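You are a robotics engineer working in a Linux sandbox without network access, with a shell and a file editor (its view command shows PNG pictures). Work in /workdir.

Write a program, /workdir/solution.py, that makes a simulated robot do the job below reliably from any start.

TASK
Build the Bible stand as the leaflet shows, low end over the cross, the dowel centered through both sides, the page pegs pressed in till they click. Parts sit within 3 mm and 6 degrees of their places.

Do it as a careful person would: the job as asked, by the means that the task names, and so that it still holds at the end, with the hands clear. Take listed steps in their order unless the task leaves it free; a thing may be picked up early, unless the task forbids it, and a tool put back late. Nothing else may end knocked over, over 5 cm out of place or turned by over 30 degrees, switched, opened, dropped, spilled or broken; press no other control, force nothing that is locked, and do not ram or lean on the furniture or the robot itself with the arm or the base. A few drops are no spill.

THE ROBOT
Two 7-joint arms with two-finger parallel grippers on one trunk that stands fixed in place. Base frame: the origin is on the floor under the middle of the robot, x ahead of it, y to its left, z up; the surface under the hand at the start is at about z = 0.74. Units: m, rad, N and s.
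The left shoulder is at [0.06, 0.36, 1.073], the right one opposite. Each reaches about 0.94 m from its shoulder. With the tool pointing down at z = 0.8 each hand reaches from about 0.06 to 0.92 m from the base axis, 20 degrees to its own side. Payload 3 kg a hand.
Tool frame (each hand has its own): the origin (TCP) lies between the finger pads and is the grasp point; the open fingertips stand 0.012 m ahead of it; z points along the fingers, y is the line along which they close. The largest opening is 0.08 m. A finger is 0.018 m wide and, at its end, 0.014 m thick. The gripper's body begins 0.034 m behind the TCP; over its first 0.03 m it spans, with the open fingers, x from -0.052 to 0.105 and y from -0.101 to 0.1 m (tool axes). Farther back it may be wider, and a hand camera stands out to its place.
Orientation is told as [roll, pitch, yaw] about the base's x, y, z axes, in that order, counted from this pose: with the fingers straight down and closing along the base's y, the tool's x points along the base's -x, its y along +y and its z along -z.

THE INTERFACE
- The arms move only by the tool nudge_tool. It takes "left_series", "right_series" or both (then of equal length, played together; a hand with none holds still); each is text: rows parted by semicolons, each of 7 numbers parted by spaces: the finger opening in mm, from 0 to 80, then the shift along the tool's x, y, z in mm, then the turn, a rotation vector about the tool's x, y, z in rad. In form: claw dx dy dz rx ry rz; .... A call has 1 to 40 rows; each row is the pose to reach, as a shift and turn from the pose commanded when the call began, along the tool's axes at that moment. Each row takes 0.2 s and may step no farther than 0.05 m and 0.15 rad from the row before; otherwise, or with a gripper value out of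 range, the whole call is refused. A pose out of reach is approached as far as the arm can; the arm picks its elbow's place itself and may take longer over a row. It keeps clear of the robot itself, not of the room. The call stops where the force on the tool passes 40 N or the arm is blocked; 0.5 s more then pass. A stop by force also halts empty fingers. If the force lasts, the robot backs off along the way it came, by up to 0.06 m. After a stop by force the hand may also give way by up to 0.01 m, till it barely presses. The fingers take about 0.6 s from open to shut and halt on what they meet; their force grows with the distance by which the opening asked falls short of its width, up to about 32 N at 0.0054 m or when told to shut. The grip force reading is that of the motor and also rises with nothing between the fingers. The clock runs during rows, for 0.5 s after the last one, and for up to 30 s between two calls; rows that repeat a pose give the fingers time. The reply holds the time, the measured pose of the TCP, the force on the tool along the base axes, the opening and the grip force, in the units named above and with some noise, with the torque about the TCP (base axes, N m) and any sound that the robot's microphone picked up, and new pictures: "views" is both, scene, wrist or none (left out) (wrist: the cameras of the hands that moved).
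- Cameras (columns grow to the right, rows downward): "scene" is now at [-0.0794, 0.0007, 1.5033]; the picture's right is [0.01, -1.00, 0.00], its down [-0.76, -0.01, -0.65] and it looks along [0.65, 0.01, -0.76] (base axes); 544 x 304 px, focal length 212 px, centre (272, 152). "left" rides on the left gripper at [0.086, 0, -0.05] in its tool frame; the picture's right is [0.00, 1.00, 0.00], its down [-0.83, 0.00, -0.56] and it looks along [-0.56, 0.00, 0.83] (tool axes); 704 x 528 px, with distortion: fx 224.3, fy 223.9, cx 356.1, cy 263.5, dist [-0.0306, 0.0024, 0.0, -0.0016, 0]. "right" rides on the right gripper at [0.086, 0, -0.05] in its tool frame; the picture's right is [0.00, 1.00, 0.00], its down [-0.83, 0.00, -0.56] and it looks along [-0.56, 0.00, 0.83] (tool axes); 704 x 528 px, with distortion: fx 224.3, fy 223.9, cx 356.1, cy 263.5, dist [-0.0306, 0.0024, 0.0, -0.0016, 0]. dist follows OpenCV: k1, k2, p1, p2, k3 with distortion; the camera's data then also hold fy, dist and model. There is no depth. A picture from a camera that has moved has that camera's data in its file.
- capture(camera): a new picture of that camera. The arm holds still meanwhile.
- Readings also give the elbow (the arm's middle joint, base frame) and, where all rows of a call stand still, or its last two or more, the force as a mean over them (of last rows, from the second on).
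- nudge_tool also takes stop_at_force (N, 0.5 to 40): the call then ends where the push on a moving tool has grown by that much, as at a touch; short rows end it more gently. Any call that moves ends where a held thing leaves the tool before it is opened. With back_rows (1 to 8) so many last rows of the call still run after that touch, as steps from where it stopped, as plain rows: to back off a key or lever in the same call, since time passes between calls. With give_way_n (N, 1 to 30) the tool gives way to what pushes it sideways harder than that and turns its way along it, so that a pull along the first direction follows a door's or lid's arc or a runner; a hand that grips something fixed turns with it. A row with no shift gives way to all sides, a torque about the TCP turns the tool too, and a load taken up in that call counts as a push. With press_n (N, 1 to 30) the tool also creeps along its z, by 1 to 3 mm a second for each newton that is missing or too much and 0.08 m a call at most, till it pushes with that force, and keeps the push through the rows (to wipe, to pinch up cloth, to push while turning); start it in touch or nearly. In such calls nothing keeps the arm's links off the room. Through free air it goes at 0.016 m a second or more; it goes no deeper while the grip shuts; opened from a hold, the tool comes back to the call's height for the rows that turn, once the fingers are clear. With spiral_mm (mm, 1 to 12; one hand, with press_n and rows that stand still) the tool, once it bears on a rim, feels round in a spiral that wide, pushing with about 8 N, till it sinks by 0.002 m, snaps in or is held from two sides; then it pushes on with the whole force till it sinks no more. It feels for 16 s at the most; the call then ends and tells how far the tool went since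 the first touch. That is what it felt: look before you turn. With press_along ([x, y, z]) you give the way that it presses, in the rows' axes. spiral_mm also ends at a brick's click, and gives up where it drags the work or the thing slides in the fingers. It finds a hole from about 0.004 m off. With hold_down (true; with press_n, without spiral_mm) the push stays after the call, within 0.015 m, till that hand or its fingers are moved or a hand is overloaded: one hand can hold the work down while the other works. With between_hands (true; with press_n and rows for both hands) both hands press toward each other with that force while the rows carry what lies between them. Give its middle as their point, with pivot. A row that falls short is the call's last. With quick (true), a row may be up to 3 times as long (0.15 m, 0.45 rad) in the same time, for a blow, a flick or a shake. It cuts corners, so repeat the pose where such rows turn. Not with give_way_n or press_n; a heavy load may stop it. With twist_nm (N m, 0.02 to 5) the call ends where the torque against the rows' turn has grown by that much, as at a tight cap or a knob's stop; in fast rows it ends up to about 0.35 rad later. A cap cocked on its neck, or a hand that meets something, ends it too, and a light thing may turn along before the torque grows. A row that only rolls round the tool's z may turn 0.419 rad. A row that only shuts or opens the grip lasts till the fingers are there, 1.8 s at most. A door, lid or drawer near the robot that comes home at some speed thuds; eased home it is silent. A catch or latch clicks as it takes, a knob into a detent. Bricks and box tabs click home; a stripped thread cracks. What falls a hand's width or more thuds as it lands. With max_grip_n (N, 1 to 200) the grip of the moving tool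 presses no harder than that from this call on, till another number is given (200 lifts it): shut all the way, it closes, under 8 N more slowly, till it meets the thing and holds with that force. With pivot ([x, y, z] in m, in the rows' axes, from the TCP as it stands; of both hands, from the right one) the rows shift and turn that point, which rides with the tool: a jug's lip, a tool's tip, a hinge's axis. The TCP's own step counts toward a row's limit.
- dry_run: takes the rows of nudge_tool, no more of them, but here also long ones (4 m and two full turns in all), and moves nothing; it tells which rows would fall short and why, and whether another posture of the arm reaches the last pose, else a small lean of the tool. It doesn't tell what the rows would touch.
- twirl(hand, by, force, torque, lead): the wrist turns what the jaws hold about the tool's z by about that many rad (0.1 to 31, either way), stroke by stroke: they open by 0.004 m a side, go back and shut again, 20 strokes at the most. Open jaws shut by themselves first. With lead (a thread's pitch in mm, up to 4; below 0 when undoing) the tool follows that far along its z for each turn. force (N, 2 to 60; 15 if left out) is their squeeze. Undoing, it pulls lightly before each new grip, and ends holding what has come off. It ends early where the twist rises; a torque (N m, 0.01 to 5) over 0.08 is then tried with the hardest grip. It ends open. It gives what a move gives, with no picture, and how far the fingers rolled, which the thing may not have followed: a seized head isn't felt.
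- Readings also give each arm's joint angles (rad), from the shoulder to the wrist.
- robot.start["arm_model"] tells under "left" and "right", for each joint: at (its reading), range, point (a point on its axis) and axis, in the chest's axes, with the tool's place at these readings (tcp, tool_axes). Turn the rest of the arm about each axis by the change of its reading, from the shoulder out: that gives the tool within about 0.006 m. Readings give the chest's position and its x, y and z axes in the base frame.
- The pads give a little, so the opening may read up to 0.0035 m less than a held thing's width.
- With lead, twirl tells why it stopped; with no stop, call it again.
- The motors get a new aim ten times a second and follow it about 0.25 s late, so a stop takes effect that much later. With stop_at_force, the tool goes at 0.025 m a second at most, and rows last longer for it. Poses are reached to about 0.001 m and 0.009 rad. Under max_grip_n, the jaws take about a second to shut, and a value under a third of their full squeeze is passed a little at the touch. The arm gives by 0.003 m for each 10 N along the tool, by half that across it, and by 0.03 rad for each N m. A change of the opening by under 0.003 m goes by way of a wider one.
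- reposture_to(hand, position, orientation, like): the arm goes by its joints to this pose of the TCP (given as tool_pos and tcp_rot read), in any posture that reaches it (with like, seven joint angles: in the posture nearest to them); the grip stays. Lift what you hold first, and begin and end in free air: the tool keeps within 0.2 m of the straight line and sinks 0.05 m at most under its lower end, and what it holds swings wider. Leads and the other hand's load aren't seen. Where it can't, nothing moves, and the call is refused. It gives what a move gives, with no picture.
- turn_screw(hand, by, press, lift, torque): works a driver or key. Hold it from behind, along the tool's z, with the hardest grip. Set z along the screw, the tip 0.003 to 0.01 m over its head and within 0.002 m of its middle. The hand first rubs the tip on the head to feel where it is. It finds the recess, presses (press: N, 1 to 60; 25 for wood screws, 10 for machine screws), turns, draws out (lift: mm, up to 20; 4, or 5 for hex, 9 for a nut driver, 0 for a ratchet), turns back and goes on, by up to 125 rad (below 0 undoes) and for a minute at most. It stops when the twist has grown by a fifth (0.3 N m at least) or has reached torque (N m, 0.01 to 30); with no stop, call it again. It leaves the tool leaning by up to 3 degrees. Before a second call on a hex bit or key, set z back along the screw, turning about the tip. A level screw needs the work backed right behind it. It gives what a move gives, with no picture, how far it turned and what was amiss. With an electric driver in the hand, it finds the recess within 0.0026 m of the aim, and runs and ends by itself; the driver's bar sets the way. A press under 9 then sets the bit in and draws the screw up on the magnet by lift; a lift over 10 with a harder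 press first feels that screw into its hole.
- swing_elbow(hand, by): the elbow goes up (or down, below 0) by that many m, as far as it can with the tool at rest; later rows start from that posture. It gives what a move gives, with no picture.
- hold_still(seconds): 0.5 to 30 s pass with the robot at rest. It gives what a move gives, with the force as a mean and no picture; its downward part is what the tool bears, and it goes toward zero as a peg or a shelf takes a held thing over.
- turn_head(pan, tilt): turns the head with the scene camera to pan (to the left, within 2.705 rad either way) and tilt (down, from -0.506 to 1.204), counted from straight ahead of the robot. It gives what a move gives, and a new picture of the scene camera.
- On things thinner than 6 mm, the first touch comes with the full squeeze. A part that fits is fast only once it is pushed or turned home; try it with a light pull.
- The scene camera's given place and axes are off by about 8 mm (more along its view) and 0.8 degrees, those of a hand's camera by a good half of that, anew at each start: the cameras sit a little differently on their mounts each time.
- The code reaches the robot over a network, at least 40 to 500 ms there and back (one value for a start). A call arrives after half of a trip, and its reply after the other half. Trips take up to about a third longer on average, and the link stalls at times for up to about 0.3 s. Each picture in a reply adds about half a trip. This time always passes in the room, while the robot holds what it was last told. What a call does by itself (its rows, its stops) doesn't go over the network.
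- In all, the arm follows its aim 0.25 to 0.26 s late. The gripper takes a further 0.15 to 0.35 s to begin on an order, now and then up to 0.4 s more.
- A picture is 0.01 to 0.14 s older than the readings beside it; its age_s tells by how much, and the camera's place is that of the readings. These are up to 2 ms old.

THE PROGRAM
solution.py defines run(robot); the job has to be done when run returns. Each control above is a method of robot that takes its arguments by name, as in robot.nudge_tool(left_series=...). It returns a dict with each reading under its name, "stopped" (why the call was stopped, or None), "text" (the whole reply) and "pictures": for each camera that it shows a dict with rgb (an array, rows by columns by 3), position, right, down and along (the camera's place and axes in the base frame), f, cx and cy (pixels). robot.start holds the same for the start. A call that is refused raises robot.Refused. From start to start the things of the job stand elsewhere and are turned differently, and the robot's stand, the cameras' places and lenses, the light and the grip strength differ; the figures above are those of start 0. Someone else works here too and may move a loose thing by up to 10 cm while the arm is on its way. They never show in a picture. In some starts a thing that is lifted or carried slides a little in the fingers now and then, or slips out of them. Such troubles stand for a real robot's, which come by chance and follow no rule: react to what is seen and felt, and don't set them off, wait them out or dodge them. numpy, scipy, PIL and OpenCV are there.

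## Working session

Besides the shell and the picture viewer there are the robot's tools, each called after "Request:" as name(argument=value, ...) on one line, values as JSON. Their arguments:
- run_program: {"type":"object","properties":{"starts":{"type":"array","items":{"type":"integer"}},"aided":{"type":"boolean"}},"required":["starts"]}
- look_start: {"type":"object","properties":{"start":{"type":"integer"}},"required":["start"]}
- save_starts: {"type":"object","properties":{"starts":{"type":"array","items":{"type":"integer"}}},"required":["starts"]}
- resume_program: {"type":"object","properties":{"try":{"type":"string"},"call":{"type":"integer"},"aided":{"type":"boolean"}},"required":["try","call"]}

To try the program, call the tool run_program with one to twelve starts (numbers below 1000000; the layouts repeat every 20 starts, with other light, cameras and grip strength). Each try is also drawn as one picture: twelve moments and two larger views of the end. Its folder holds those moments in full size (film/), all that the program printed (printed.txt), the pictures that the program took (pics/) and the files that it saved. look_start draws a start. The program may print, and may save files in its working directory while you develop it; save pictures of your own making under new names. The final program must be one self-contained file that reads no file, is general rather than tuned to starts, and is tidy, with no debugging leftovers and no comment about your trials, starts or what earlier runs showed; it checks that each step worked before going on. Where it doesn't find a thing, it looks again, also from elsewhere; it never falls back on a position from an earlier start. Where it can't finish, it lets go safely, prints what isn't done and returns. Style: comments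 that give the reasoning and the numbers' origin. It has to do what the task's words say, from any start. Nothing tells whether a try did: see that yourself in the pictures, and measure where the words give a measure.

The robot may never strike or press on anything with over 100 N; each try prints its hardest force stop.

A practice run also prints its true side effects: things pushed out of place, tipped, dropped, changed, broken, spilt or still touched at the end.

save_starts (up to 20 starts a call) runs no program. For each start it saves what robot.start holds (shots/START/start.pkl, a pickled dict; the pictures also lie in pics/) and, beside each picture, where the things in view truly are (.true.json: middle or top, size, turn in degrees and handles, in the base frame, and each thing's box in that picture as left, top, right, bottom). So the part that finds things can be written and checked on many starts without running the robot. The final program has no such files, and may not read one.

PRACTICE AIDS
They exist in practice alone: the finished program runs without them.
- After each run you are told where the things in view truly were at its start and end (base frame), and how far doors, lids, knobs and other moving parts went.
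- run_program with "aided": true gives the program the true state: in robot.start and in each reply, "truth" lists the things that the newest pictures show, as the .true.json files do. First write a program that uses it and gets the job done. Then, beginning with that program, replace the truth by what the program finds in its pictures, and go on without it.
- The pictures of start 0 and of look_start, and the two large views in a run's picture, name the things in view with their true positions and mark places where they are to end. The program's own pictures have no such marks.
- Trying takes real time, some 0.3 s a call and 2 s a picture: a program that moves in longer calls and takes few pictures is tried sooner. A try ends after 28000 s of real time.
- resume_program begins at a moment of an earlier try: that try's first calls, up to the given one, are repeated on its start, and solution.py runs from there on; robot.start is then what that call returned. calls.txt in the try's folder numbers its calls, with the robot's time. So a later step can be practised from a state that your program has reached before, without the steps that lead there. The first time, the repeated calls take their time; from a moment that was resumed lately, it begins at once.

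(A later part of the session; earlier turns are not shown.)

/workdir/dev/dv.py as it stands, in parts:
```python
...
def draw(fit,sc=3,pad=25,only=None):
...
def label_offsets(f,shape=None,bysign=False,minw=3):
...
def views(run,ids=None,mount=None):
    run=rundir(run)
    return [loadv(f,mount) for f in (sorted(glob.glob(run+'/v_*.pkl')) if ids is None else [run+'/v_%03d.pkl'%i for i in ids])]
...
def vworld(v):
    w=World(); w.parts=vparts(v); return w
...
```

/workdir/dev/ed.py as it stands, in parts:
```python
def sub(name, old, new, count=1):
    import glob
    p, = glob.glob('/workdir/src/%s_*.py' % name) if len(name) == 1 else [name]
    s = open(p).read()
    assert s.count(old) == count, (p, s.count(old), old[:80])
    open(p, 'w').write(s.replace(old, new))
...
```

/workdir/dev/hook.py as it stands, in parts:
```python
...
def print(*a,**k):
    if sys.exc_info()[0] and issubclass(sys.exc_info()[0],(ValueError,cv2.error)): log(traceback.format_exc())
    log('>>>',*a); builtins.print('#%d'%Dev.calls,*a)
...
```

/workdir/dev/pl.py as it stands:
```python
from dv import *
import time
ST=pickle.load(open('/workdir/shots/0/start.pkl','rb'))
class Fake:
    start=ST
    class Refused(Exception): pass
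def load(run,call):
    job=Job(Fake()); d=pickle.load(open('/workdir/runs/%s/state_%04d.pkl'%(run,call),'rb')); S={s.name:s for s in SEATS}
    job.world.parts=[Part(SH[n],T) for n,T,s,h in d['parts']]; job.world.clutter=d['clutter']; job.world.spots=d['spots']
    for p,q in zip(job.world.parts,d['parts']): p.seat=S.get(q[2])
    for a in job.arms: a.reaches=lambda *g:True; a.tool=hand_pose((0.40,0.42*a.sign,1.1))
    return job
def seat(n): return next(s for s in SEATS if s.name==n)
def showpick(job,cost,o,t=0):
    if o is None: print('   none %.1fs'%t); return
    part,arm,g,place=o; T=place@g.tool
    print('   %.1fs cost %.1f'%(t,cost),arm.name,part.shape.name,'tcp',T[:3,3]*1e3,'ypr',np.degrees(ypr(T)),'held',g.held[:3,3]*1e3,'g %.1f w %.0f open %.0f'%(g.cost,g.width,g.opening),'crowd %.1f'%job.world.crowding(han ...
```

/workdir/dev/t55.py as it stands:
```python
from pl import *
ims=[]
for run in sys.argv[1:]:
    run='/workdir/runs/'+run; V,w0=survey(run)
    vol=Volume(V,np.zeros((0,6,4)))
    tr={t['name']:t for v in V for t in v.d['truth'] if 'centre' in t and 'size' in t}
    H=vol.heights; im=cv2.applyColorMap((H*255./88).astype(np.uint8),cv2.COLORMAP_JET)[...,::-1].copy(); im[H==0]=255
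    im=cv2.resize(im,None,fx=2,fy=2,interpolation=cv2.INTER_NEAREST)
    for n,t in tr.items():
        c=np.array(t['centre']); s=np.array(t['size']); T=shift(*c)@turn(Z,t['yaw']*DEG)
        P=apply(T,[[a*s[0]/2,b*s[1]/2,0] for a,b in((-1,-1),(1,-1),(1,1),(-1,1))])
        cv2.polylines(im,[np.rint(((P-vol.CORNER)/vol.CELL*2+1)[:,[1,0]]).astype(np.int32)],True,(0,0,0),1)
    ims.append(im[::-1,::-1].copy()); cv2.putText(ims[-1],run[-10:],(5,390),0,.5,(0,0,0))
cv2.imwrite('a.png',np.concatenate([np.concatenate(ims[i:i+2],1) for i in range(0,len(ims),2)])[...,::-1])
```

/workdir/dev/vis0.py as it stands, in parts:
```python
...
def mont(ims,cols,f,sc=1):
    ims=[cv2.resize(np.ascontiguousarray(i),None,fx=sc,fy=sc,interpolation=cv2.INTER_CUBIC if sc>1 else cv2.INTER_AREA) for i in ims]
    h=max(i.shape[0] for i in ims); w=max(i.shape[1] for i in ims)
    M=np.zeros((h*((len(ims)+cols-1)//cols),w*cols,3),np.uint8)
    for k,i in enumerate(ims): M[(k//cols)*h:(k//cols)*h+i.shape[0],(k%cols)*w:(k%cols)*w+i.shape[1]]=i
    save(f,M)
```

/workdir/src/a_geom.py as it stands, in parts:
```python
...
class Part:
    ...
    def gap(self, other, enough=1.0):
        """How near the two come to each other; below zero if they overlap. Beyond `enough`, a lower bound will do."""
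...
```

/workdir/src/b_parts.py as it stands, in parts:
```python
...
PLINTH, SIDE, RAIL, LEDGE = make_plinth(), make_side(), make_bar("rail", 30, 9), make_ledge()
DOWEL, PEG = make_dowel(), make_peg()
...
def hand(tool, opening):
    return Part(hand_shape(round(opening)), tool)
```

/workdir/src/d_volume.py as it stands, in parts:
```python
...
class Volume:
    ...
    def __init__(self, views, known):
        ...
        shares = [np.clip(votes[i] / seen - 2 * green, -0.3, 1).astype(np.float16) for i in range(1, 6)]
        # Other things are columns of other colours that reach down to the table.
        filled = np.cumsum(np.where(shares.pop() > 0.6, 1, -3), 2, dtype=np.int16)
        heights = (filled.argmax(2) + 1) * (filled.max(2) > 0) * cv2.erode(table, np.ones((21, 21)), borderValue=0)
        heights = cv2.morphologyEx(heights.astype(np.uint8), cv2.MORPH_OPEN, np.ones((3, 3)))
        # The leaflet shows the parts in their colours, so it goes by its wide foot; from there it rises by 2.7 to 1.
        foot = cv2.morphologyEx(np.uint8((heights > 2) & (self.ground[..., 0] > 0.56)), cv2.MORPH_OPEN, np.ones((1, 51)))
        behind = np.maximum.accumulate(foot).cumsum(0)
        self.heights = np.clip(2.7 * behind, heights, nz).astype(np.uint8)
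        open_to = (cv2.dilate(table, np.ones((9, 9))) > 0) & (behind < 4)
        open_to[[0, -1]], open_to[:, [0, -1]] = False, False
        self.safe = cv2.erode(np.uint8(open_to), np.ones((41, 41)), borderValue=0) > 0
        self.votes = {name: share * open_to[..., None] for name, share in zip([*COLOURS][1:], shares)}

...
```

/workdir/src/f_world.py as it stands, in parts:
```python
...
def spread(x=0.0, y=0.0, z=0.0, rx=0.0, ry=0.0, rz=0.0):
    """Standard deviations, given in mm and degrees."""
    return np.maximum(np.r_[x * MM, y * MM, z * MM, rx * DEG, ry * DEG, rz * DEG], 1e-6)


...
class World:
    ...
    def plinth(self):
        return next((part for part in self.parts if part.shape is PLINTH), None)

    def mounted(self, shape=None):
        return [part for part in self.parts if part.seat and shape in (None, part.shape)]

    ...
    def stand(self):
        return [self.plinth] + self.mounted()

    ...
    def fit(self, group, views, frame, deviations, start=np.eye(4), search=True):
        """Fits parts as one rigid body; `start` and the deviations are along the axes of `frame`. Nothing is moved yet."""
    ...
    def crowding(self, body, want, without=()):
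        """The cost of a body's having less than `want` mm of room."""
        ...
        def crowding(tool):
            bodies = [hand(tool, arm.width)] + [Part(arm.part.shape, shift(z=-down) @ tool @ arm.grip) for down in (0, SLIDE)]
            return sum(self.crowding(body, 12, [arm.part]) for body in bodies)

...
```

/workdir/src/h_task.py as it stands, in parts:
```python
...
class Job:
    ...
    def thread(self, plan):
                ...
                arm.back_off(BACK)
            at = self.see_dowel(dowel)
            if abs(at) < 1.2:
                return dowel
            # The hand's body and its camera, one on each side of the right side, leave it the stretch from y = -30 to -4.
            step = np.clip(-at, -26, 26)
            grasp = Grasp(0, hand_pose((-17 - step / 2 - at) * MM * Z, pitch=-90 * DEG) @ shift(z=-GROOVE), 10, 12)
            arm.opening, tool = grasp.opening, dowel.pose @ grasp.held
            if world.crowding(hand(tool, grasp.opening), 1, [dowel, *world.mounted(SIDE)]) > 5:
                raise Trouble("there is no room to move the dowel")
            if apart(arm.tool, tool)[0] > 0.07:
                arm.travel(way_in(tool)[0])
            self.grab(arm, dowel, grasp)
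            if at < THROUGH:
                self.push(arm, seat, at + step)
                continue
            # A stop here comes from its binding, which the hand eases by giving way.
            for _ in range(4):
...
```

View /workdir/dev/a.png

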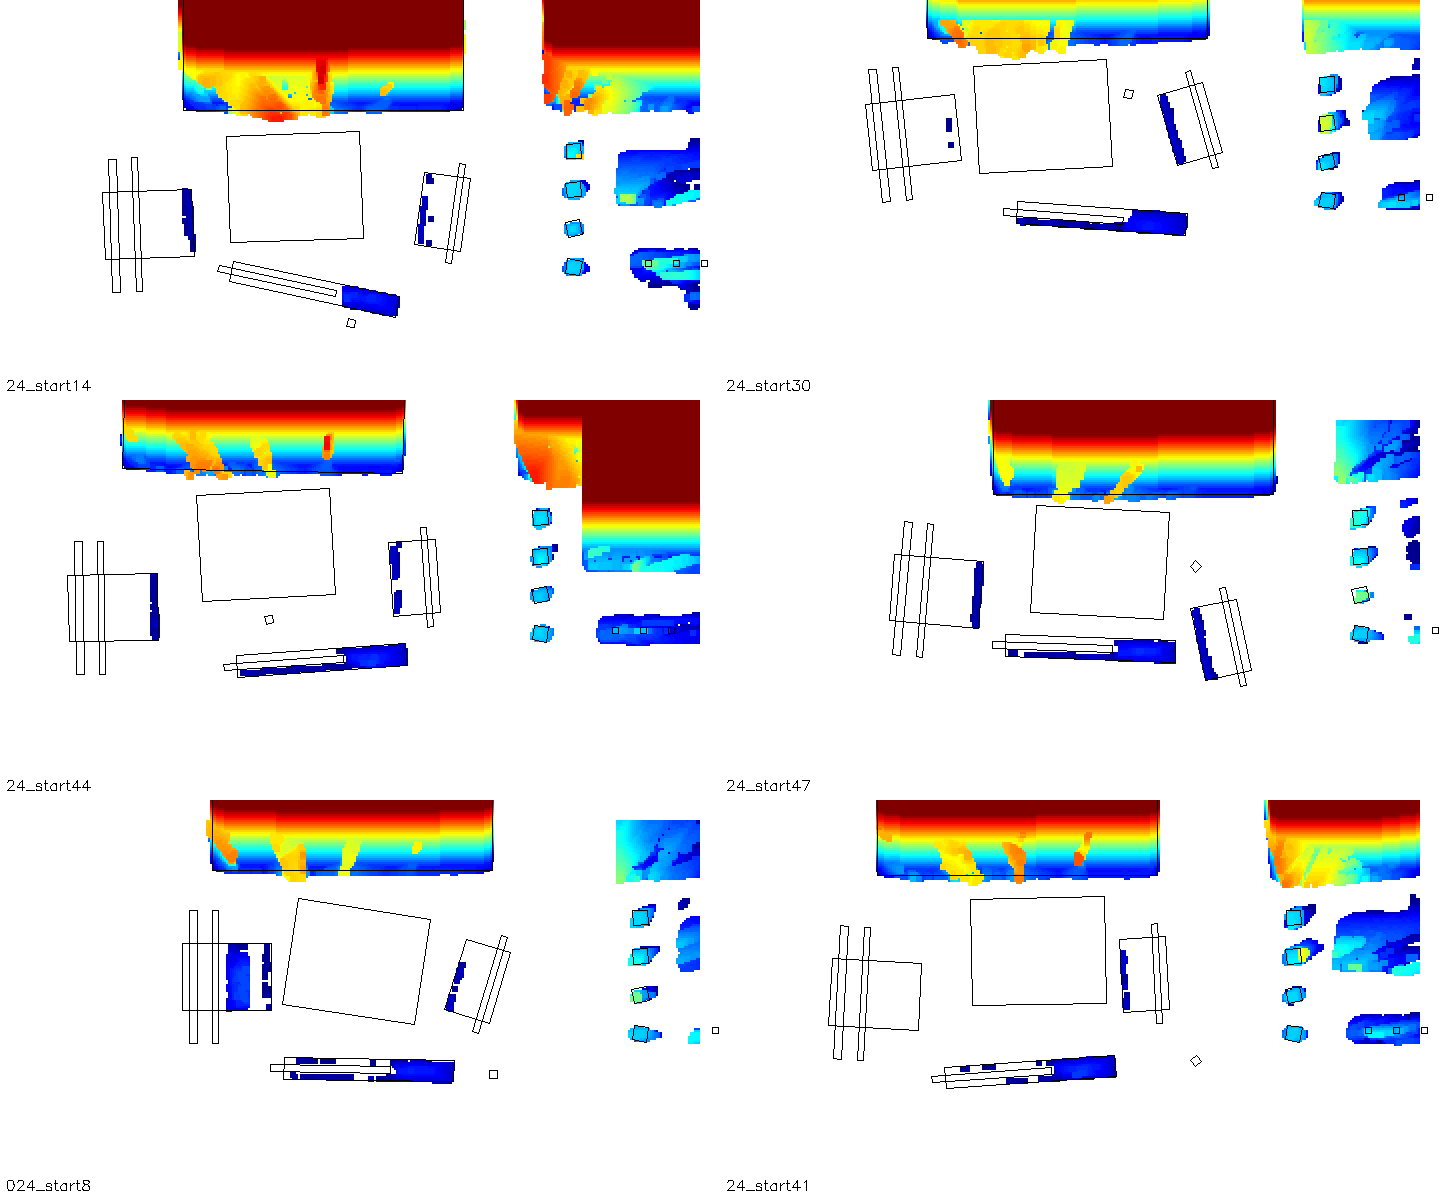

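```bash
cd /workdir/dev && cat ed.py && cat > e.py <<'E'
from ed import *
sub('d','''        self.heights = np.clip(2.7 * behind, heights, nz).astype(np.uint8)
''','''        # Just before its face, 42 cm wide, all pictures see paper too, which makes columns that are not there.
        face = cv2.morphologyEx(np.uint8(behind > 0), cv2.MORPH_OPEN, np.ones((1, 121)), borderValue=0)
        self.heights = np.clip(2.7 * behind, heights * (1 - cv2.dilate(face, np.ones((13, 5)))), nz).astype(np.uint8)
''')
sub('h','''            if world.crowding(hand(tool, grasp.opening), 1, [dowel, *world.mounted(SIDE)]) > 5:
''','''            if any(hand(tool, grasp.opening).gap(part) < 0 for part in world.parts if part.shape not in (DOWEL, SIDE)):
''')
E
python e.py && python t55.py 024_start14 024_start30 024_start44 024_start47 024_start22 024_start26 024_start39 024_start43; grep -n "dowel" ../runs/024_start14/log.txt | cut -c1-220 | head -60
```

```text
def sub(name, old, new, count=1):
    import glob
    p, = glob.glob('/workdir/src/%s_*.py' % name) if len(name) == 1 else [name]
    s = open(p).read()
    assert s.count(old) == count, (p, s.count(old), old[:80])
    open(p, 'w').write(s.replace(old, new))
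def between(name, start, end, new):
    import glob
    p, = glob.glob('/workdir/src/%s_*.py' % name) if len(name) == 1 else [name]
    s = open(p).read(); assert s.count(start) == 1, (s.count(start), start)
    i = s.index(start); j = s.index(end, i + 1)
    open(p, 'w').write(s[:i] + new + s[j:])
10:    dowel sup 0.68 [385.97  62.06 756.28] [-90.48  -0.51 -11.76] truth err 0.7 tilt 0
58:== dowel  (call 110, t=207) wall 416 cpu 44
61:  pick 0.3s total 2 right dowel tcp [368.17 -17.11 764.94] ypr [79.19 -5.44 -9.16] held at [ -8.08   0.   -81.2 ] cost 0.0 open 22 crowd 0.0
62:  locate #117 dowel+0 v[31] sup 0.77/0.77 x [0.45 0.31 0.02] [ 0.03 -0.01 -0.03] seat [  1.79 180.12  33.93] [13.98  2.66  3.26]
64:  locate #119 dowel+0 v[31, 32] sup 0.78/0.78 x [ 0.03  0.08 -0.01] [ 0.05 -0.01 -0.08] seat [  1.8  180.08  34.01] [14.07  2.62  3.25]
72:  locate #130 dowel+0 v[33, 34, 35] sup 0.79/0.79/0.79/0.74/0.79/0.60 x [ 0.3  -0.25 -0.05] [ 0.01 -0.35 -0.21] seat [  -0.38    0.68 -173.3 ] [-0.35 -0.12  0.05]
76:  locate #139 dowel+0 v[36, 37, 38] sup 0.78/0.78/0.78/0.44/0.78/0.78 x [ 0.3  -0.06  0.12] [ 0.02 -0.21  0.08] seat [  -0.4     0.19 -152.47] [ 0.34 -0.08  0.04]
79:  locate #145 dowel+0 v[39, 40, 41] sup 0.79/0.72/0.71/0.48/0.79/0.47 x [ 0.18  0.29 -0.27] [-0.05 -0.5  -0.14] seat [ -0.57   0.37 -92.5 ] [ 0.22 -0.57  0.07]
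82:  locate #151 dowel+0 v[42, 43, 44] sup 0.87/0.86/0.87/0.48/0.87/0.87 x [ 0.02 -0.19 -0.02] [0.03 0.04 0.06] seat [ -0.64   0.15 -46.43] [ 0.14 -0.56  0.05]
85:  locate #158 dowel+0 v[45, 46, 47] sup 0.75/0.75 x [-0.37  0.11  0.19] [-0.98  7.95  0.  ] seat [  1.57   0.53 -46.35] [-0.85  7.39 -0.01]
86:>>> At the dowel: there is no room to move the dowel.
97:    dowel sup 0.68 [564.6   29.1  789.24] [-118.44   74.89  -26.09] truth err 39.4 tilt 8
102:== dowel  (call 192, t=364) wall 611 cpu 74
104:  locate #197 dowel+0 v[62, 63] FAILED ['0.24']
105:>>> At the dowel: the dowel is not where it was.
116:    dowel sup 0.66 [564.64  31.21 788.89] [-120.34   75.44  -28.12] truth err 41.5 tilt 8
121:== dowel  (call 229, t=453) wall 717 cpu 99
123:  locate #234 dowel+0 v[78, 79] FAILED ['0.22']
124:>>> At the dowel: the dowel is not where it was.
134:    dowel sup 0.67 [564.67  31.66 788.75] [-119.56   75.2   -27.32] truth err 42.0 tilt 8
139:== dowel  (call 265, t=542) wall 829 cpu 124
141:  locate #270 dowel+0 v[94, 95] FAILED ['0.23']
142:>>> At the dowel: the dowel is not where it was.
153:    dowel sup 0.70 [564.74  23.29 789.81] [-119.07   74.86  -26.78] truth err 33.6 tilt 8
158:== dowel  (call 302, t=632) wall 937 cpu 146
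160:  locate #307 dowel+0 v[110, 111] FAILED ['0.24']
161:>>> At the dowel: the dowel is not where it was.
172:    dowel sup 0.66 [564.66  31.05 788.62] [-118.61   74.75  -26.39] truth err 41.4 tilt 8
177:== dowel  (call 339, t=719) wall 1050 cpu 172
179:  locate #344 dowel+0 v[126, 127] FAILED ['0.26']
180:>>> At the dowel: the dowel is not where it was.
190:    dowel sup 0.69 [564.87  23.37 789.72] [-119.47   75.18  -27.23] truth err 33.7 tilt 8
195:== dowel  (call 375, t=810) wall 1170 cpu 198
197:  locate #380 dowel+0 v[142, 143] FAILED ['0.26']
198:>>> At the dowel: the dowel is not where it was.
209:    dowel sup 0.68 [564.63  27.7  789.3 ] [-118.88   75.27  -26.52] truth err 38.0 tilt 8
214:== dowel  (call 412, t=900) wall 1269 cpu 219
216:  locate #417 dowel+0 v[158, 159] FAILED ['0.24']
217:>>> At the dowel: the dowel is not where it was.
218:>>> Not done: dowel, low rail, middle rail, top rail, ledge, right peg, left peg.
```

View /workdir/dev/a.png

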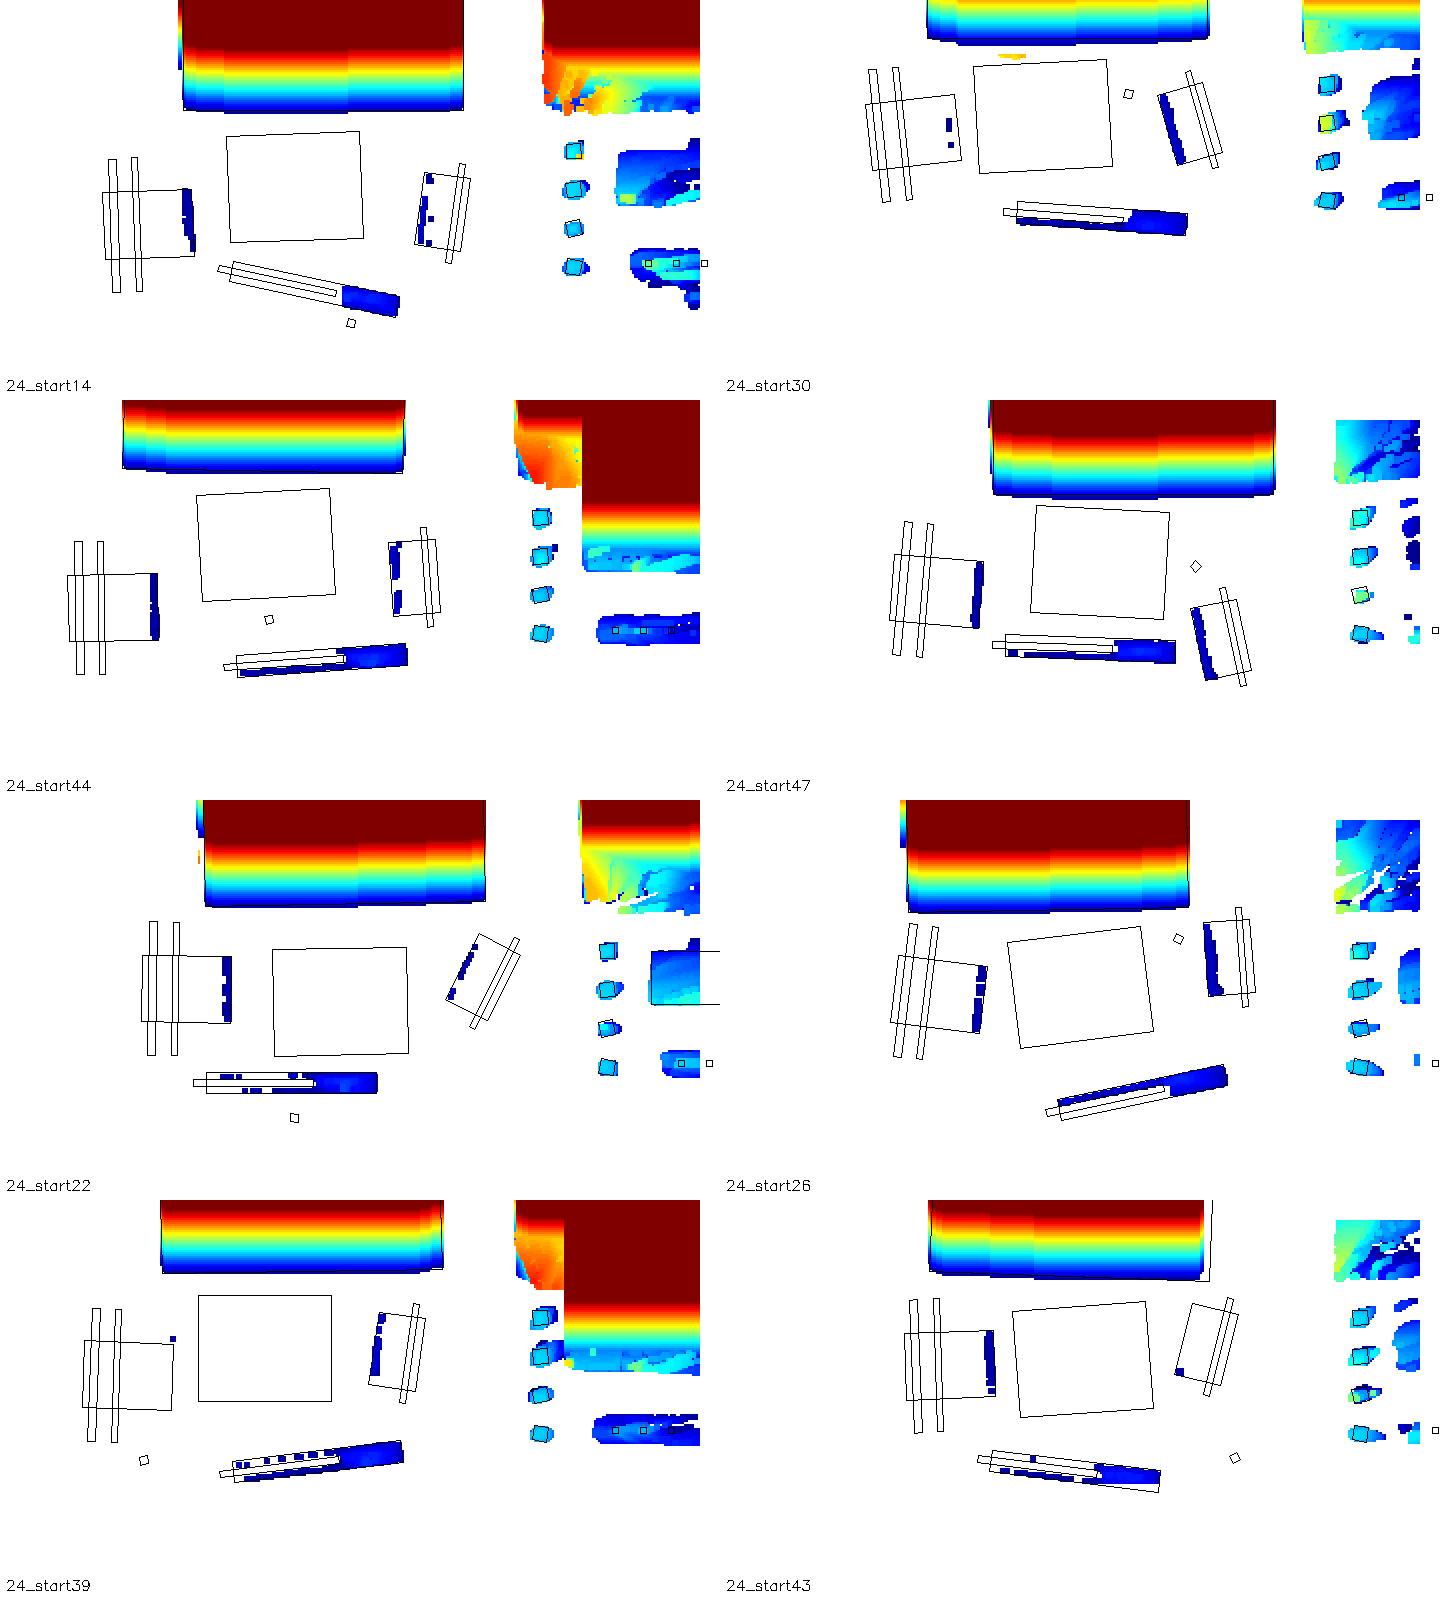

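```bash
cd /workdir/dev && cat > e.py <<'E'
from ed import *
sub('d','np.ones((13, 5))','np.ones((25, 5))')
E
python e.py; grep -n -E "dowel|find_all|review|>>>" ../runs/024_start44/log.txt | cut -c1-200 | head -60; echo; grep -n -B14 -A3 "does not sit" ../runs/024_start41/log.txt | cut -c1-260; echo;  grep -n -B10 -A3 "do not get" ../runs/024_start39/log.txt | cut -c1-260
```

```text
3:  review []
4:  find_all v1-14 24s missing {}
11:    dowel sup 0.68 [413.37  52.09 756.31] [172.58  89.82 -93.45] truth err 0.8 tilt 0
25:>>> At the left side: the side slipped out of the fingers.
28:  review [('plinth', '0.80', True)]
29:  find_all v17-30 20s missing {}
36:    dowel sup 0.70 [413.35  52.11 756.07] [ 165.45   89.88 -100.59] truth err 1.0 tilt 0
83:== dowel  (call 137, t=304) wall 497 cpu 71
85:  pick 0.4s total 3 right dowel tcp [418.8  -28.89 764.31] ypr [94.09 -5.88 -1.15] held at [ -8.08   0.   -81.2 ] cost 0.0 open 22 crowd 0.0
86:  locate #143 dowel+0 v[47] sup 0.88/0.88 x [-0.2   0.94 -0.01] [0.   0.   0.06] seat [ -5.8  217.   -15.06] [-0.5   0.1  10.86]
88:  locate #145 dowel+0 v[47, 48] sup 0.86/0.86 x [0.1  0.17 0.02] [ 0.03  0.   -0.01] seat [ -5.8  216.89 -14.89] [-0.49  0.07 10.86]
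96:  locate #162 dowel+0 v[49, 50, 51] sup 0.78/0.78/0.78/0.68/0.79/0.79 x [ 0.58 -0.   -2.2 ] [0.   0.63 0.02] seat [   1.3     1.47 -179.5 ] [ 0.05  0.77 -0.03]
100:  locate #175 dowel+0 v[52, 53, 54] sup 0.84/0.84/0.83/0.67/0.75/0.83 x [ 0.66  0.37 -0.58] [-0.06  0.39 -0.15] seat [  -0.24   -0.39 -152.69] [-0.22  0.15  0.03]
103:  locate #181 dowel+0 v[55, 56, 57] sup 0.77/0.77/0.72/0.49/0.66/0.42 x [-1.   -0.32  0.86] [ 0.03 -0.7  -0.04] seat [ -0.47  -0.23 -91.46] [-0.26 -0.56  0.  ]
106:  locate #187 dowel+0 v[58, 59, 60] sup 0.81/0.81/0.80/0.45/0.73/0.63 x [-0.23 -0.41  0.53] [ 0.04 -0.61 -0.03] seat [ -1.29   0.1  -46.2 ] [-0.37 -1.19 -0.04]
109:  locate #194 dowel+0 v[61, 62, 63] sup 0.82/0.82 x [0.18 0.48 0.15] [-1.63  7.27 -0.  ] seat [  1.38   0.71 -45.98] [-2.06  6.08 -0.11]
110:>>> At the dowel: there is no room to move the dowel.
113:  review [('plinth', '0.79', True), ('side', '0.71', True), ('side', '0.68', True)]
114:  find_all v64-77 17s missing {}
121:    dowel sup 0.79 [628.07  34.93 793.96] [ -4.57  83.35 -90.55] truth err 0.1 tilt 14
125:== dowel  (call 228, t=476) wall 758 cpu 104
127:  locate #233 dowel+0 v[78, 79, 80] sup 0.83/0.83 x [-0.06  0.21  1.47] [ 0.44  0.58 -0.  ] seat [  1.73   0.82 -44.67] [-179.92    7.11   12.54]
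128:>>> At the dowel: there is no room to move the dowel.
130:  review [('plinth', '0.78', True), ('side', '0.71', True), ('side', '0.68', True)]
131:  find_all v81-94 14s missing {}
138:    dowel sup 0.45 [487.4  287.84 787.27] [  78.85   89.61 -100.3 ] truth err 289.4 tilt 14
142:>>> SURVEY ERROR 289.4
143:== dowel  (call 266, t=570) wall 867 cpu 128
145:  pick 0.4s total 6 right dowel tcp [406.23 285.51 795.38] ypr [ 0.01 -5.87  8.03] held at [ -8.08   0.   -81.2 ] cost 0.0 open 22 crowd 0.0
146:  locate #270 dowel+0 v[95] sup 0.48/0.58 x [-10.65   0.64   0.04] [ 0.   -0.02 -0.12] seat [-20.13 134.95 216.28] [92.73 -7.98 11.68]
148:  pick 0.6s total 6 right dowel tcp [395.57 286.33 795.39] ypr [-0.11 -5.88  8.03] held at [ -8.08   0.   -81.2 ] cost 0.0 open 22 crowd 0.0
149:  locate #274 dowel+0 v[96] sup 0.62/0.63 x [-0.36  0.47  0.07] [ 0.   -0.04  0.15] seat [-20.27 135.26 216.77] [92.58 -7.98 11.66]
151:  locate #276 dowel+0 v[96, 97] sup 0.45/0.46 x [-0.08  0.13  0.05] [ 0.   -0.04  0.11] seat [-20.33 135.32 216.91] [92.46 -7.98 11.64]
157:>>> At the dowel: the fingers missed the dowel.
160:  review [('plinth', '0.78', True), ('side', '0.71', True), ('side', '0.69', True)]
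161:  find_all v98-111 19s missing {}
168:    dowel sup 0.80 [628.07  34.96 793.94] [  1.75  83.33 -84.16] truth err 0.1 tilt 14
172:== dowel  (call 316, t=681) wall 1019 cpu 158
174:  locate #321 dowel+0 v[112, 113, 114] sup 0.82/0.82 x [-0.16 -0.01  2.02] [ 0.68  0.93 -0.  ] seat [  1.81   0.83 -43.99] [-179.72    7.44   11.84]
175:>>> At the dowel: there is no room to move the dowel.
178:  review [('plinth', '0.79', True), ('side', '0.71', True), ('side', '0.69', True)]
179:  find_all v115-128 18s missing {}
186:    dowel sup 0.82 [628.29  34.93 793.78] [ -3.47 -83.32  97.55] truth err 0.4 tilt 14
190:== dowel  (call 355, t=779) wall 1153 cpu 187
192:  locate #360 dowel+0 v[129, 130, 131] sup 0.84/0.83 x [0.05 0.19 2.5 ] [ 0.68  0.81 -0.  ] seat [  2.16   0.66 -43.59] [ 179.77   -7.33 -168.37]
193:>>> At the dowel: there is no room to move the dowel.
195:  review [('plinth', '0.79', True), ('side', '0.72', True), ('side', '0.69', True)]
196:  find_all v132-145 16s missing {}
203:    dowel sup 0.80 [628.16  34.99 793.99] [  1.1   83.32 -84.85] truth err 0.2 tilt 14
207:== dowel  (call 393, t=874) wall 1262 cpu 215
209:  locate #398 dowel+0 v[146, 147, 148] sup 0.85/0.85 x [0.07 0.12 0.9 ] [ 0.44  0.4  -0.  ] seat [  1.83   0.77 -45.15] [-179.96    6.98   11.88]
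210:>>> At the dowel: there is no room to move the dowel.
213:  review [('plinth', '0.79', True), ('side', '0.72', True), ('side', '0.69', True)]
214:  find_all v149-162 18s missing {}
221:    dowel sup 0.81 [628.1   35.01 793.7 ] [ -0.34 -83.23  94.37] truth err 0.3 tilt 14
225:== dowel  (call 432, t=970) wall 1363 cpu 242
227:  locate #437 dowel+0 v[163, 164, 165] sup 0.85/0.85 x [-0.15 -0.01  0.93] [ 0.2   0.04 -0.  ] seat [  1.72   0.85 -45.18] [-179.73   -6.77 -168.07]
228:>>> At the dowel: there is no room to move the dowel.
231:  review [('plinth', '0.78', True), ('side', '0.71', True), ('side', '0.69', True)]
232:  find_all v166-179 19s missing {}

26-  locate #46 side+0 v[17, 18] sup 0.68/0.68/0.68/0.25/0.56/0.68 x [-0.11 -0.04  0.32] [ 0.   -0.14 -0.07] seat [ 0.72 -0.82 43.39] [0.11 0.04 0.19]
27-    settle #47 calls=1 miss [-0.17 -0.28  0.09] [-3.38  0.68 -1.91]
28-      #48 t=109.9 nud stopped in row 6 (right hand): touch
29-    slide #48 right asked [ -0.    -0.   -19.59] went [ 0.4  0.4 -5.1] stop True F [-0.3  0.4  0.1] w 8.8
30-  locate #50 plinth+0 v[19, 20] sup 0.86/0.86 x [-0.02  0.2  -0.  ] [ 0.   -0.   -0.07] at [580.54  -0.23 762.  ] [-0.   0.   0.8]
31-  locate #50 side+0 v[19, 20] sup 0.65/0.64/0.64/0.36/0.59/0.60 x [ 0.4  -0.12  0.45] [0.03 0.06 0.06] seat [-0.01 -0.21  9.9 ] [0.12 0.1  0.2 ]
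32-    settle #52 calls=2 miss [ 0.07 -0.28  0.4 ] [-3.55  1.71 -1.92]
33-      #53 t=116.0 nud stopped in row 12 (right hand): touch
34-    slide #53 right asked [ -0.   -0.  -16.8] went [ -0.6   0.7 -13. ] stop True F [-0.5  0.1  0.3] w 8.8
35-  locate #55 plinth+0 v[21, 22] sup 0.85/0.85 x [ 0.01  0.05 -0.  ] [-0.    0.   -0.08] at [580.55  -0.18 762.  ] [-0.    0.    0.72]
36-  locate #55 side+0 v[21, 22] sup 0.65/0.65/0.65/0.29/0.59/0.50 x [-0.21  0.13 -0.34] [ 0.07 -0.04 -0.01] seat [-0.3   0.21  0.18] [-0.09 -0.12  0.22]
37-    fingers #56 right 19 w 18.9 F [-0.08 -0.07 -0.11] q [ 0.34  0.66  0.37  1.87 -1.32  0.52  1.72]
38-  locate #59 plinth+0 v[23, 24] sup 0.65/0.73 x [ 3.61 -0.48 -0.  ] [ 0.    0.   -0.15] at [584.17  -0.61 762.  ] [-0.    0.    0.57]
39-  locate #59 side+0 v[23, 24] sup 0.69 x [-2.66 -0.01  0.14] [-0.4  -0.65  0.32] seat [-2.66 -0.01  0.14] [-0.4  -0.65  0.33]
40:>>> At the left side: the left side does not sit.
41-== survey  (call 62, t=131) wall 303 cpu 40
42-      #78 t=154.9 rep left | l[-0.17 -0.66 -0.01  2.62 -0.01  1.19 -0.17] | r[-0.06 -0.67 -0.1   2.62 -0.07  1.19 -0.11]
43-  review [('plinth', '0.67', True)]

225-  locate #365 ledge+0 v[98, 99] sup 0.73 x [0.05 0.08 0.06] [-0.21  0.1   0.08] seat [0.05 0.08 0.06] [-0.21  0.1   0.08]
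226-== right peg  (call 365, t=683) wall 1038 cpu 82
227-      #367 t=690.5 rep left | l[-0.17 -0.66 -0.01  2.62 -0.01  1.19 -0.17] | r[ 0.44 -0.01  0.18  2.58  0.6   0.25 -0.94]
228-  pick 2.7s total 29 right peg tcp [632.69 -55.95 766.48] ypr [ 60.81 -35.37   0.23] held at [-9.04  0.   17.01] cost 13.5 open 28 crowd 5.0
229-  locate #371 peg+0 v[100] sup 0.72/0.72 x [0.15 0.59 0.07] [-0. -0.  0.] seat [106.91 -92.42 -80.36] [ 0.18  0.63 59.91]
230-    slide #372 right asked [ -0.23   2.03 -60.58] went [ -2.3   4.1 -61. ] stop False F [ 0.2   0.08 -0.1 ] w 27.6
231-  locate #373 peg+0 v[100, 101] sup 0.71/0.71 x [-0.09 -0.02  0.1 ] [-0.01 -0.02  0.01] seat [106.83 -92.44 -80.26] [ 0.16  0.64 59.92]
232-    settle #374 calls=1 miss [ 0.42 -0.31 -0.42] [-1.85  3.19  2.45]
233-      #375 t=710.5 nud stopped in row 8 (right hand): touch
234-    slide #375 right asked [  7.95  15.52 -24.05] went [  6.   11.3 -19.3] stop True F [0.2 0.  0.7] w 27.6
235:>>> At the right peg: the fingers do not get to the peg.
236-== survey  (call 379, t=722) wall 1063 cpu 85
237-  review [('plinth', '0.85', True), ('side', '0.71', True), ('side', '0.71', True), ('rail', '0.88', True), ('rail', '0.82', True), ('rail', '0.84', True), ('dowel', '0.77', True), ('ledge', '0.70', True)]
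238-  find_all v102-115 10s missing {}
```

```bash
cd /workdir/dev && sed -n 43,56p ../runs/024_start41/log.txt | cut -c1-200; cat sv.py; python sv.py ../runs/024_start41 21,22,23,24 2 1.2 o
```

```text
  review [('plinth', '0.67', True)]
  find_all v25-38 35s missing {}
    plinth sup 0.78 [581.26  -0.45 762.  ] [-0.  -0.   0.8] truth err 0.5 tilt 0
    side sup 0.70 [580.27  64.66 762.5 ] [-0.23 -0.12  0.85] truth err 0.6 tilt 0 left side [-0.08  0.12  0.5 ] [-0.23 -0.12  0.06]
    side sup 0.65 [ 547.39 -178.08  758.9 ] [-0.08 -0.08  3.11] truth err 0.3 tilt 0
    rail sup 0.70 [513.74 194.4  775.12] [-0.74 -0.19 -3.47] truth err 1.1 tilt 0
    rail sup 0.69 [517.71 262.24 775.31] [-0.64 -0.19 -3.48] truth err 0.8 tilt 0
    rail sup 0.65 [515.71 228.29 775.18] [-1.12 -0.13 -3.51] truth err 0.8 tilt 0
    dowel sup 0.69 [395.75  69.29 756.02] [168.99  89.72 -96.98] truth err 1.4 tilt 0
    peg sup 0.79 [ 416.05 -235.85  750.17] [-0.07 -0.33 81.29] truth err 0.3 tilt 0
    peg sup 0.74 [ 524.62 -236.06  749.65] [  -1.42    0.63 -109.76] truth err 0.8 tilt 0
    ledge sup 0.60 [519.91 295.95 799.01] [ 0.12 -0.09 -3.49] truth err 0.9 tilt 0
== right side  (call 93, t=178) wall 418 cpu 82
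  pick 0.1s total 2 right side tcp [ 555.27 -177.56  825.31] ypr [  3.16 -31.08  -0.09] held at [ 8.   0.  66.4] cost 0.0 open 18 crowd 0.0
# sv.py run id,id,... [cols] [scale] [o]
from dv import *
a=sys.argv; V=views(a[1],[int(i) for i in a[2].split(',')]); cols=int(a[3]) if len(a)>3 else 3; sc=float(a[4]) if len(a)>4 else 1
mont([overlay(v,sc=sc) for v in V],cols,'/workdir/dev/a.png') if len(a)>5 else mont([bright(v.rgb)[::-1,::-1] for v in V],cols,'/workdir/dev/a.png',sc)
```

View /workdir/dev/a.png

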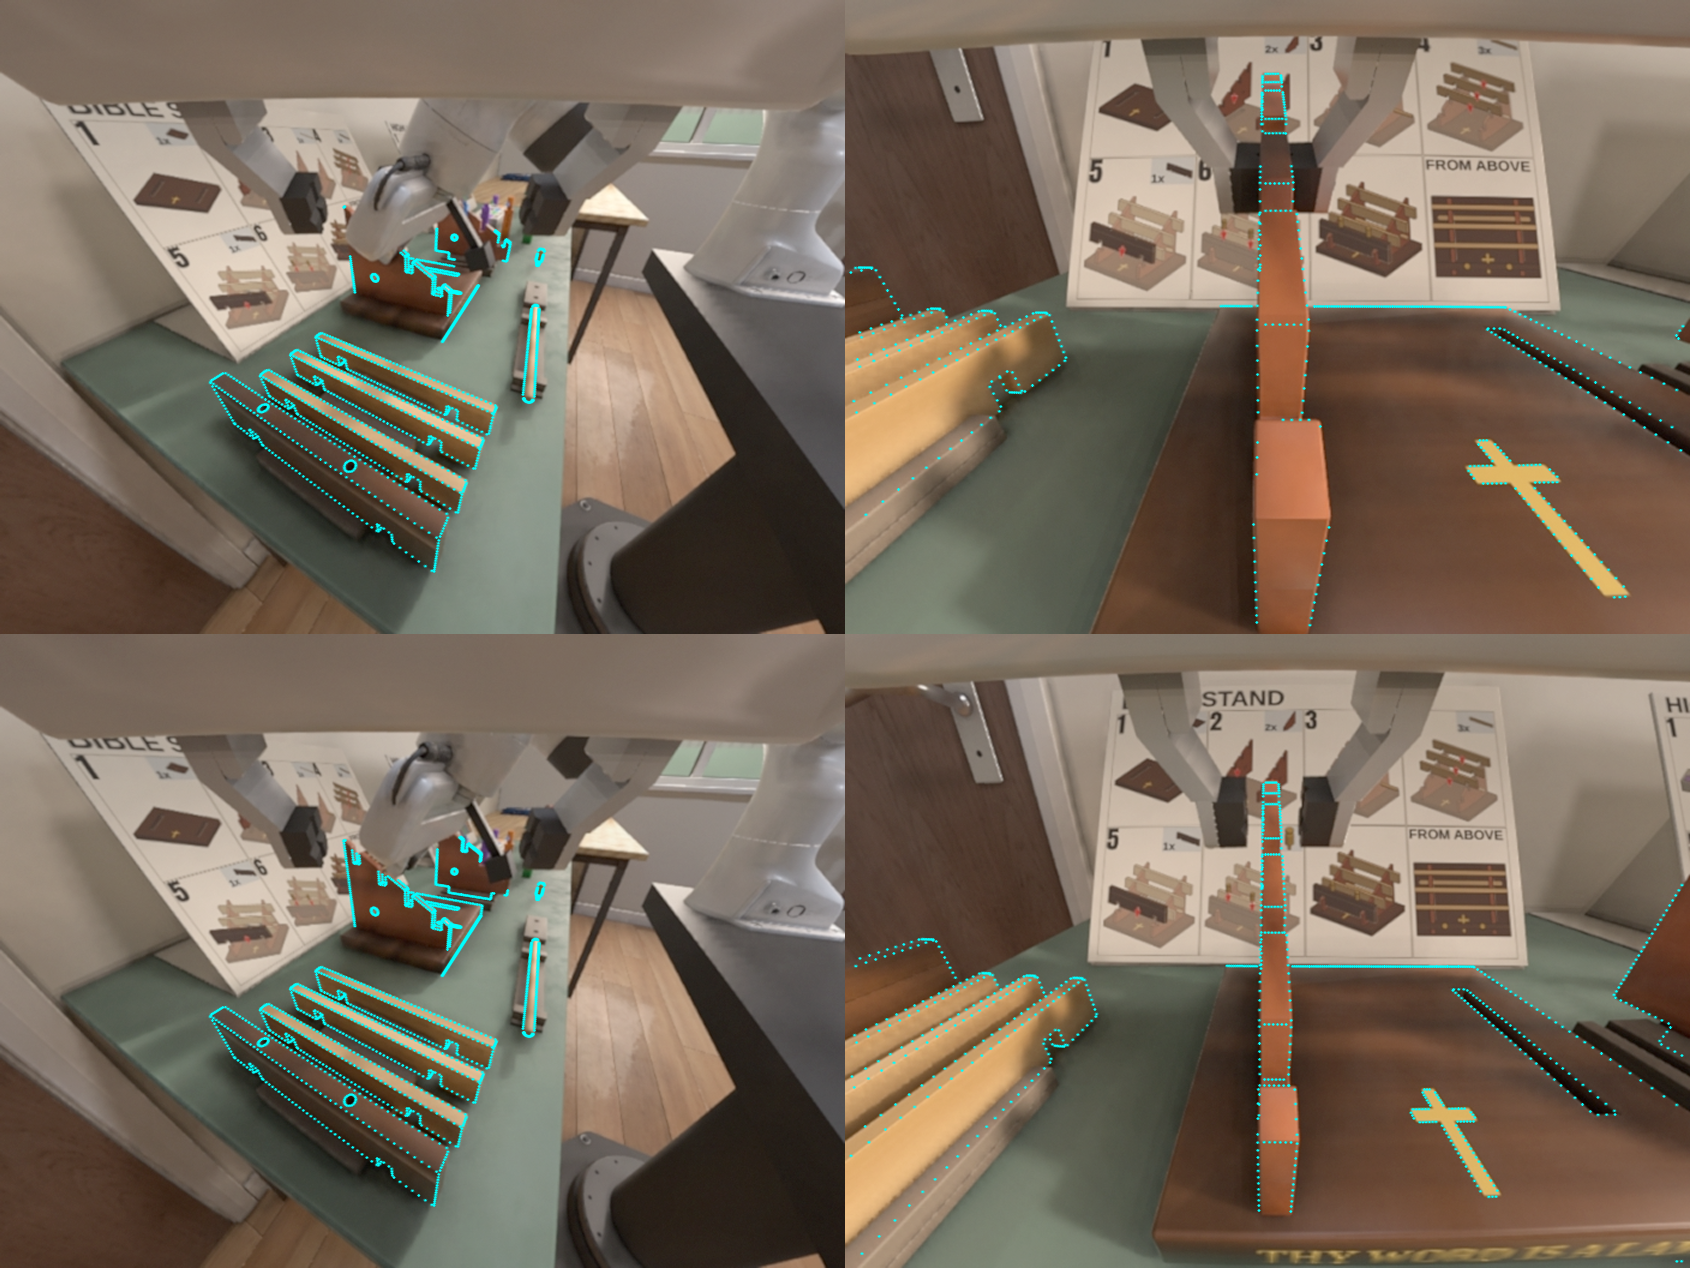

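```bash
cd /workdir/dev && cat > t56.py <<'E'
from pl import *
V=views('/workdir/runs/024_start41',[23,24]); w=vworld(V[1])
ims=[]
for sp in (spread(1,1,rz=.4),spread(6,6,rz=2.5)):
    f=w.fit(w.stand(),V,w.plinth.pose,sp); print(f.support,f.count,f.x*1e3); label_offsets(f)
    ims+=draw(f,sc=2)
mont(ims,2,'/workdir/dev/a.png')
E
python t56.py
```

```text
0.6512484946843928 411 [ 0.25 -0.34  0.   -0.    0.    0.78]
  e2           n=  67 w=0.90 at [  4.24 -98.89  -0.21] off [-0.   -0.28 -0.06] sd [1.   0.83 0.49]
  e3           n=   5 w=0.69 at [-79.97 -98.37  -9.1 ] off [ 0.19  0.04 -0.  ] sd [0.8  0.99 1.  ]
  slot-65_0    n=  51 w=0.91 at [ -5.64 -70.    -0.3 ] off [-0.    0.35  0.29] sd [1.   0.78 0.56]
  slot-65_2    n=  48 w=0.98 at [ -6.08 -60.    -0.3 ] off [-0.   -0.13 -0.1 ] sd [1.   0.74 0.56]
  slot-65_3    n=   6 w=0.95 at [-45.6 -65.   -0.3] off [-0.1   0.   -0.07] sd [0.58 1.   0.84]
  cross0       n=  25 w=0.95 at [-60.86   2.6    0.3 ] off [ 0.   -0.39 -0.67] sd [1.   0.48 0.7 ]
  cross4       n=  11 w=0.96 at [-37.64   2.6    0.3 ] off [ 0.   -0.13 -0.35] sd [1.   0.53 0.74]
  cross5       n=   6 w=0.97 at [-33.5   0.    0.3] off [ 0.08 -0.    0.02] sd [0.65 1.   0.8 ]
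  cross6       n=   9 w=0.98 at [-37.32  -2.6    0.3 ] off [0.   0.09 0.19] sd [1.   0.58 0.77]
  cross10      n=  26 w=0.97 at [-60.71  -2.6    0.3 ] off [0.   0.37 0.53] sd [1.   0.49 0.67]
  cross11      n=   6 w=0.96 at [-70.8   0.    0.3] off [ 0.08 -0.    0.03] sd [0.41 1.   0.92]
  c2           n= 116 w=0.64 at [78.92 -8.97 -0.22] off [ 0.63 -0.    1.21] sd [0.89 1.   0.48]
  cross1       n=   6 w=0.99 at [-47.5    7.15   0.3 ] off [-0.04  0.   -0.03] sd [0.56 1.   0.84]
  cross3       n=   6 w=0.99 at [-42.3    7.15   0.3 ] off [-0.02 -0.   -0.02] sd [0.59 1.   0.82]
  cross7       n=   6 w=0.99 at [-42.3   -7.15   0.3 ] off [-0. -0. -0.] sd [0.59 1.   0.82]
  cross9       n=   6 w=0.99 at [-47.5   -7.15   0.3 ] off [-0.04  0.   -0.02] sd [0.56 1.   0.84]
0.7340745799685955 413 [ 3.61 -0.48 -0.    0.    0.   -2.65]
  e2           n=  67 w=0.89 at [  2.61 -98.89  -0.21] off [-0.   -0.25 -0.09] sd [1.   0.83 0.49]
  e3           n=   5 w=0.76 at [-79.96 -98.39  -9.1 ] off [-0.12 -0.02 -0.  ] sd [0.88 1.   1.  ]
  slot-65_0    n=  50 w=0.91 at [ -6.08 -70.    -0.3 ] off [0.   0.39 0.25] sd [1.   0.78 0.56]
  slot-65_2    n=  48 w=0.96 at [ -5.32 -60.    -0.3 ] off [-0.   -0.1  -0.17] sd [1.   0.74 0.56]
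  slot-65_3    n=   6 w=0.51 at [-45.6 -65.   -0.3] off [-0.09  0.   -0.05] sd [0.72 1.   0.88]
  cross0       n=  22 w=0.91 at [-61.    2.6   0.3] off [-0.   -0.32 -0.45] sd [1.   0.5  0.74]
  cross3       n=  11 w=0.43 at [-42.3    6.87   0.3 ] off [ 0.08 -0.    0.05] sd [0.77 1.   0.9 ]
  cross4       n=  12 w=0.85 at [-37.9   2.6   0.3] off [-0.   -0.1  -0.43] sd [1.   0.54 0.73]
  cross6       n=  12 w=0.88 at [-37.9  -2.6   0.3] off [0.   0.19 0.35] sd [1.   0.56 0.72]
  cross10      n=  23 w=0.91 at [-61.   -2.6   0.3] off [0.   0.23 0.43] sd [1.   0.52 0.71]
  c2           n= 116 w=0.97 at [78.91 -8.97 -0.22] off [ 0.02 -0.    0.04] sd [0.89 1.   0.46]
```

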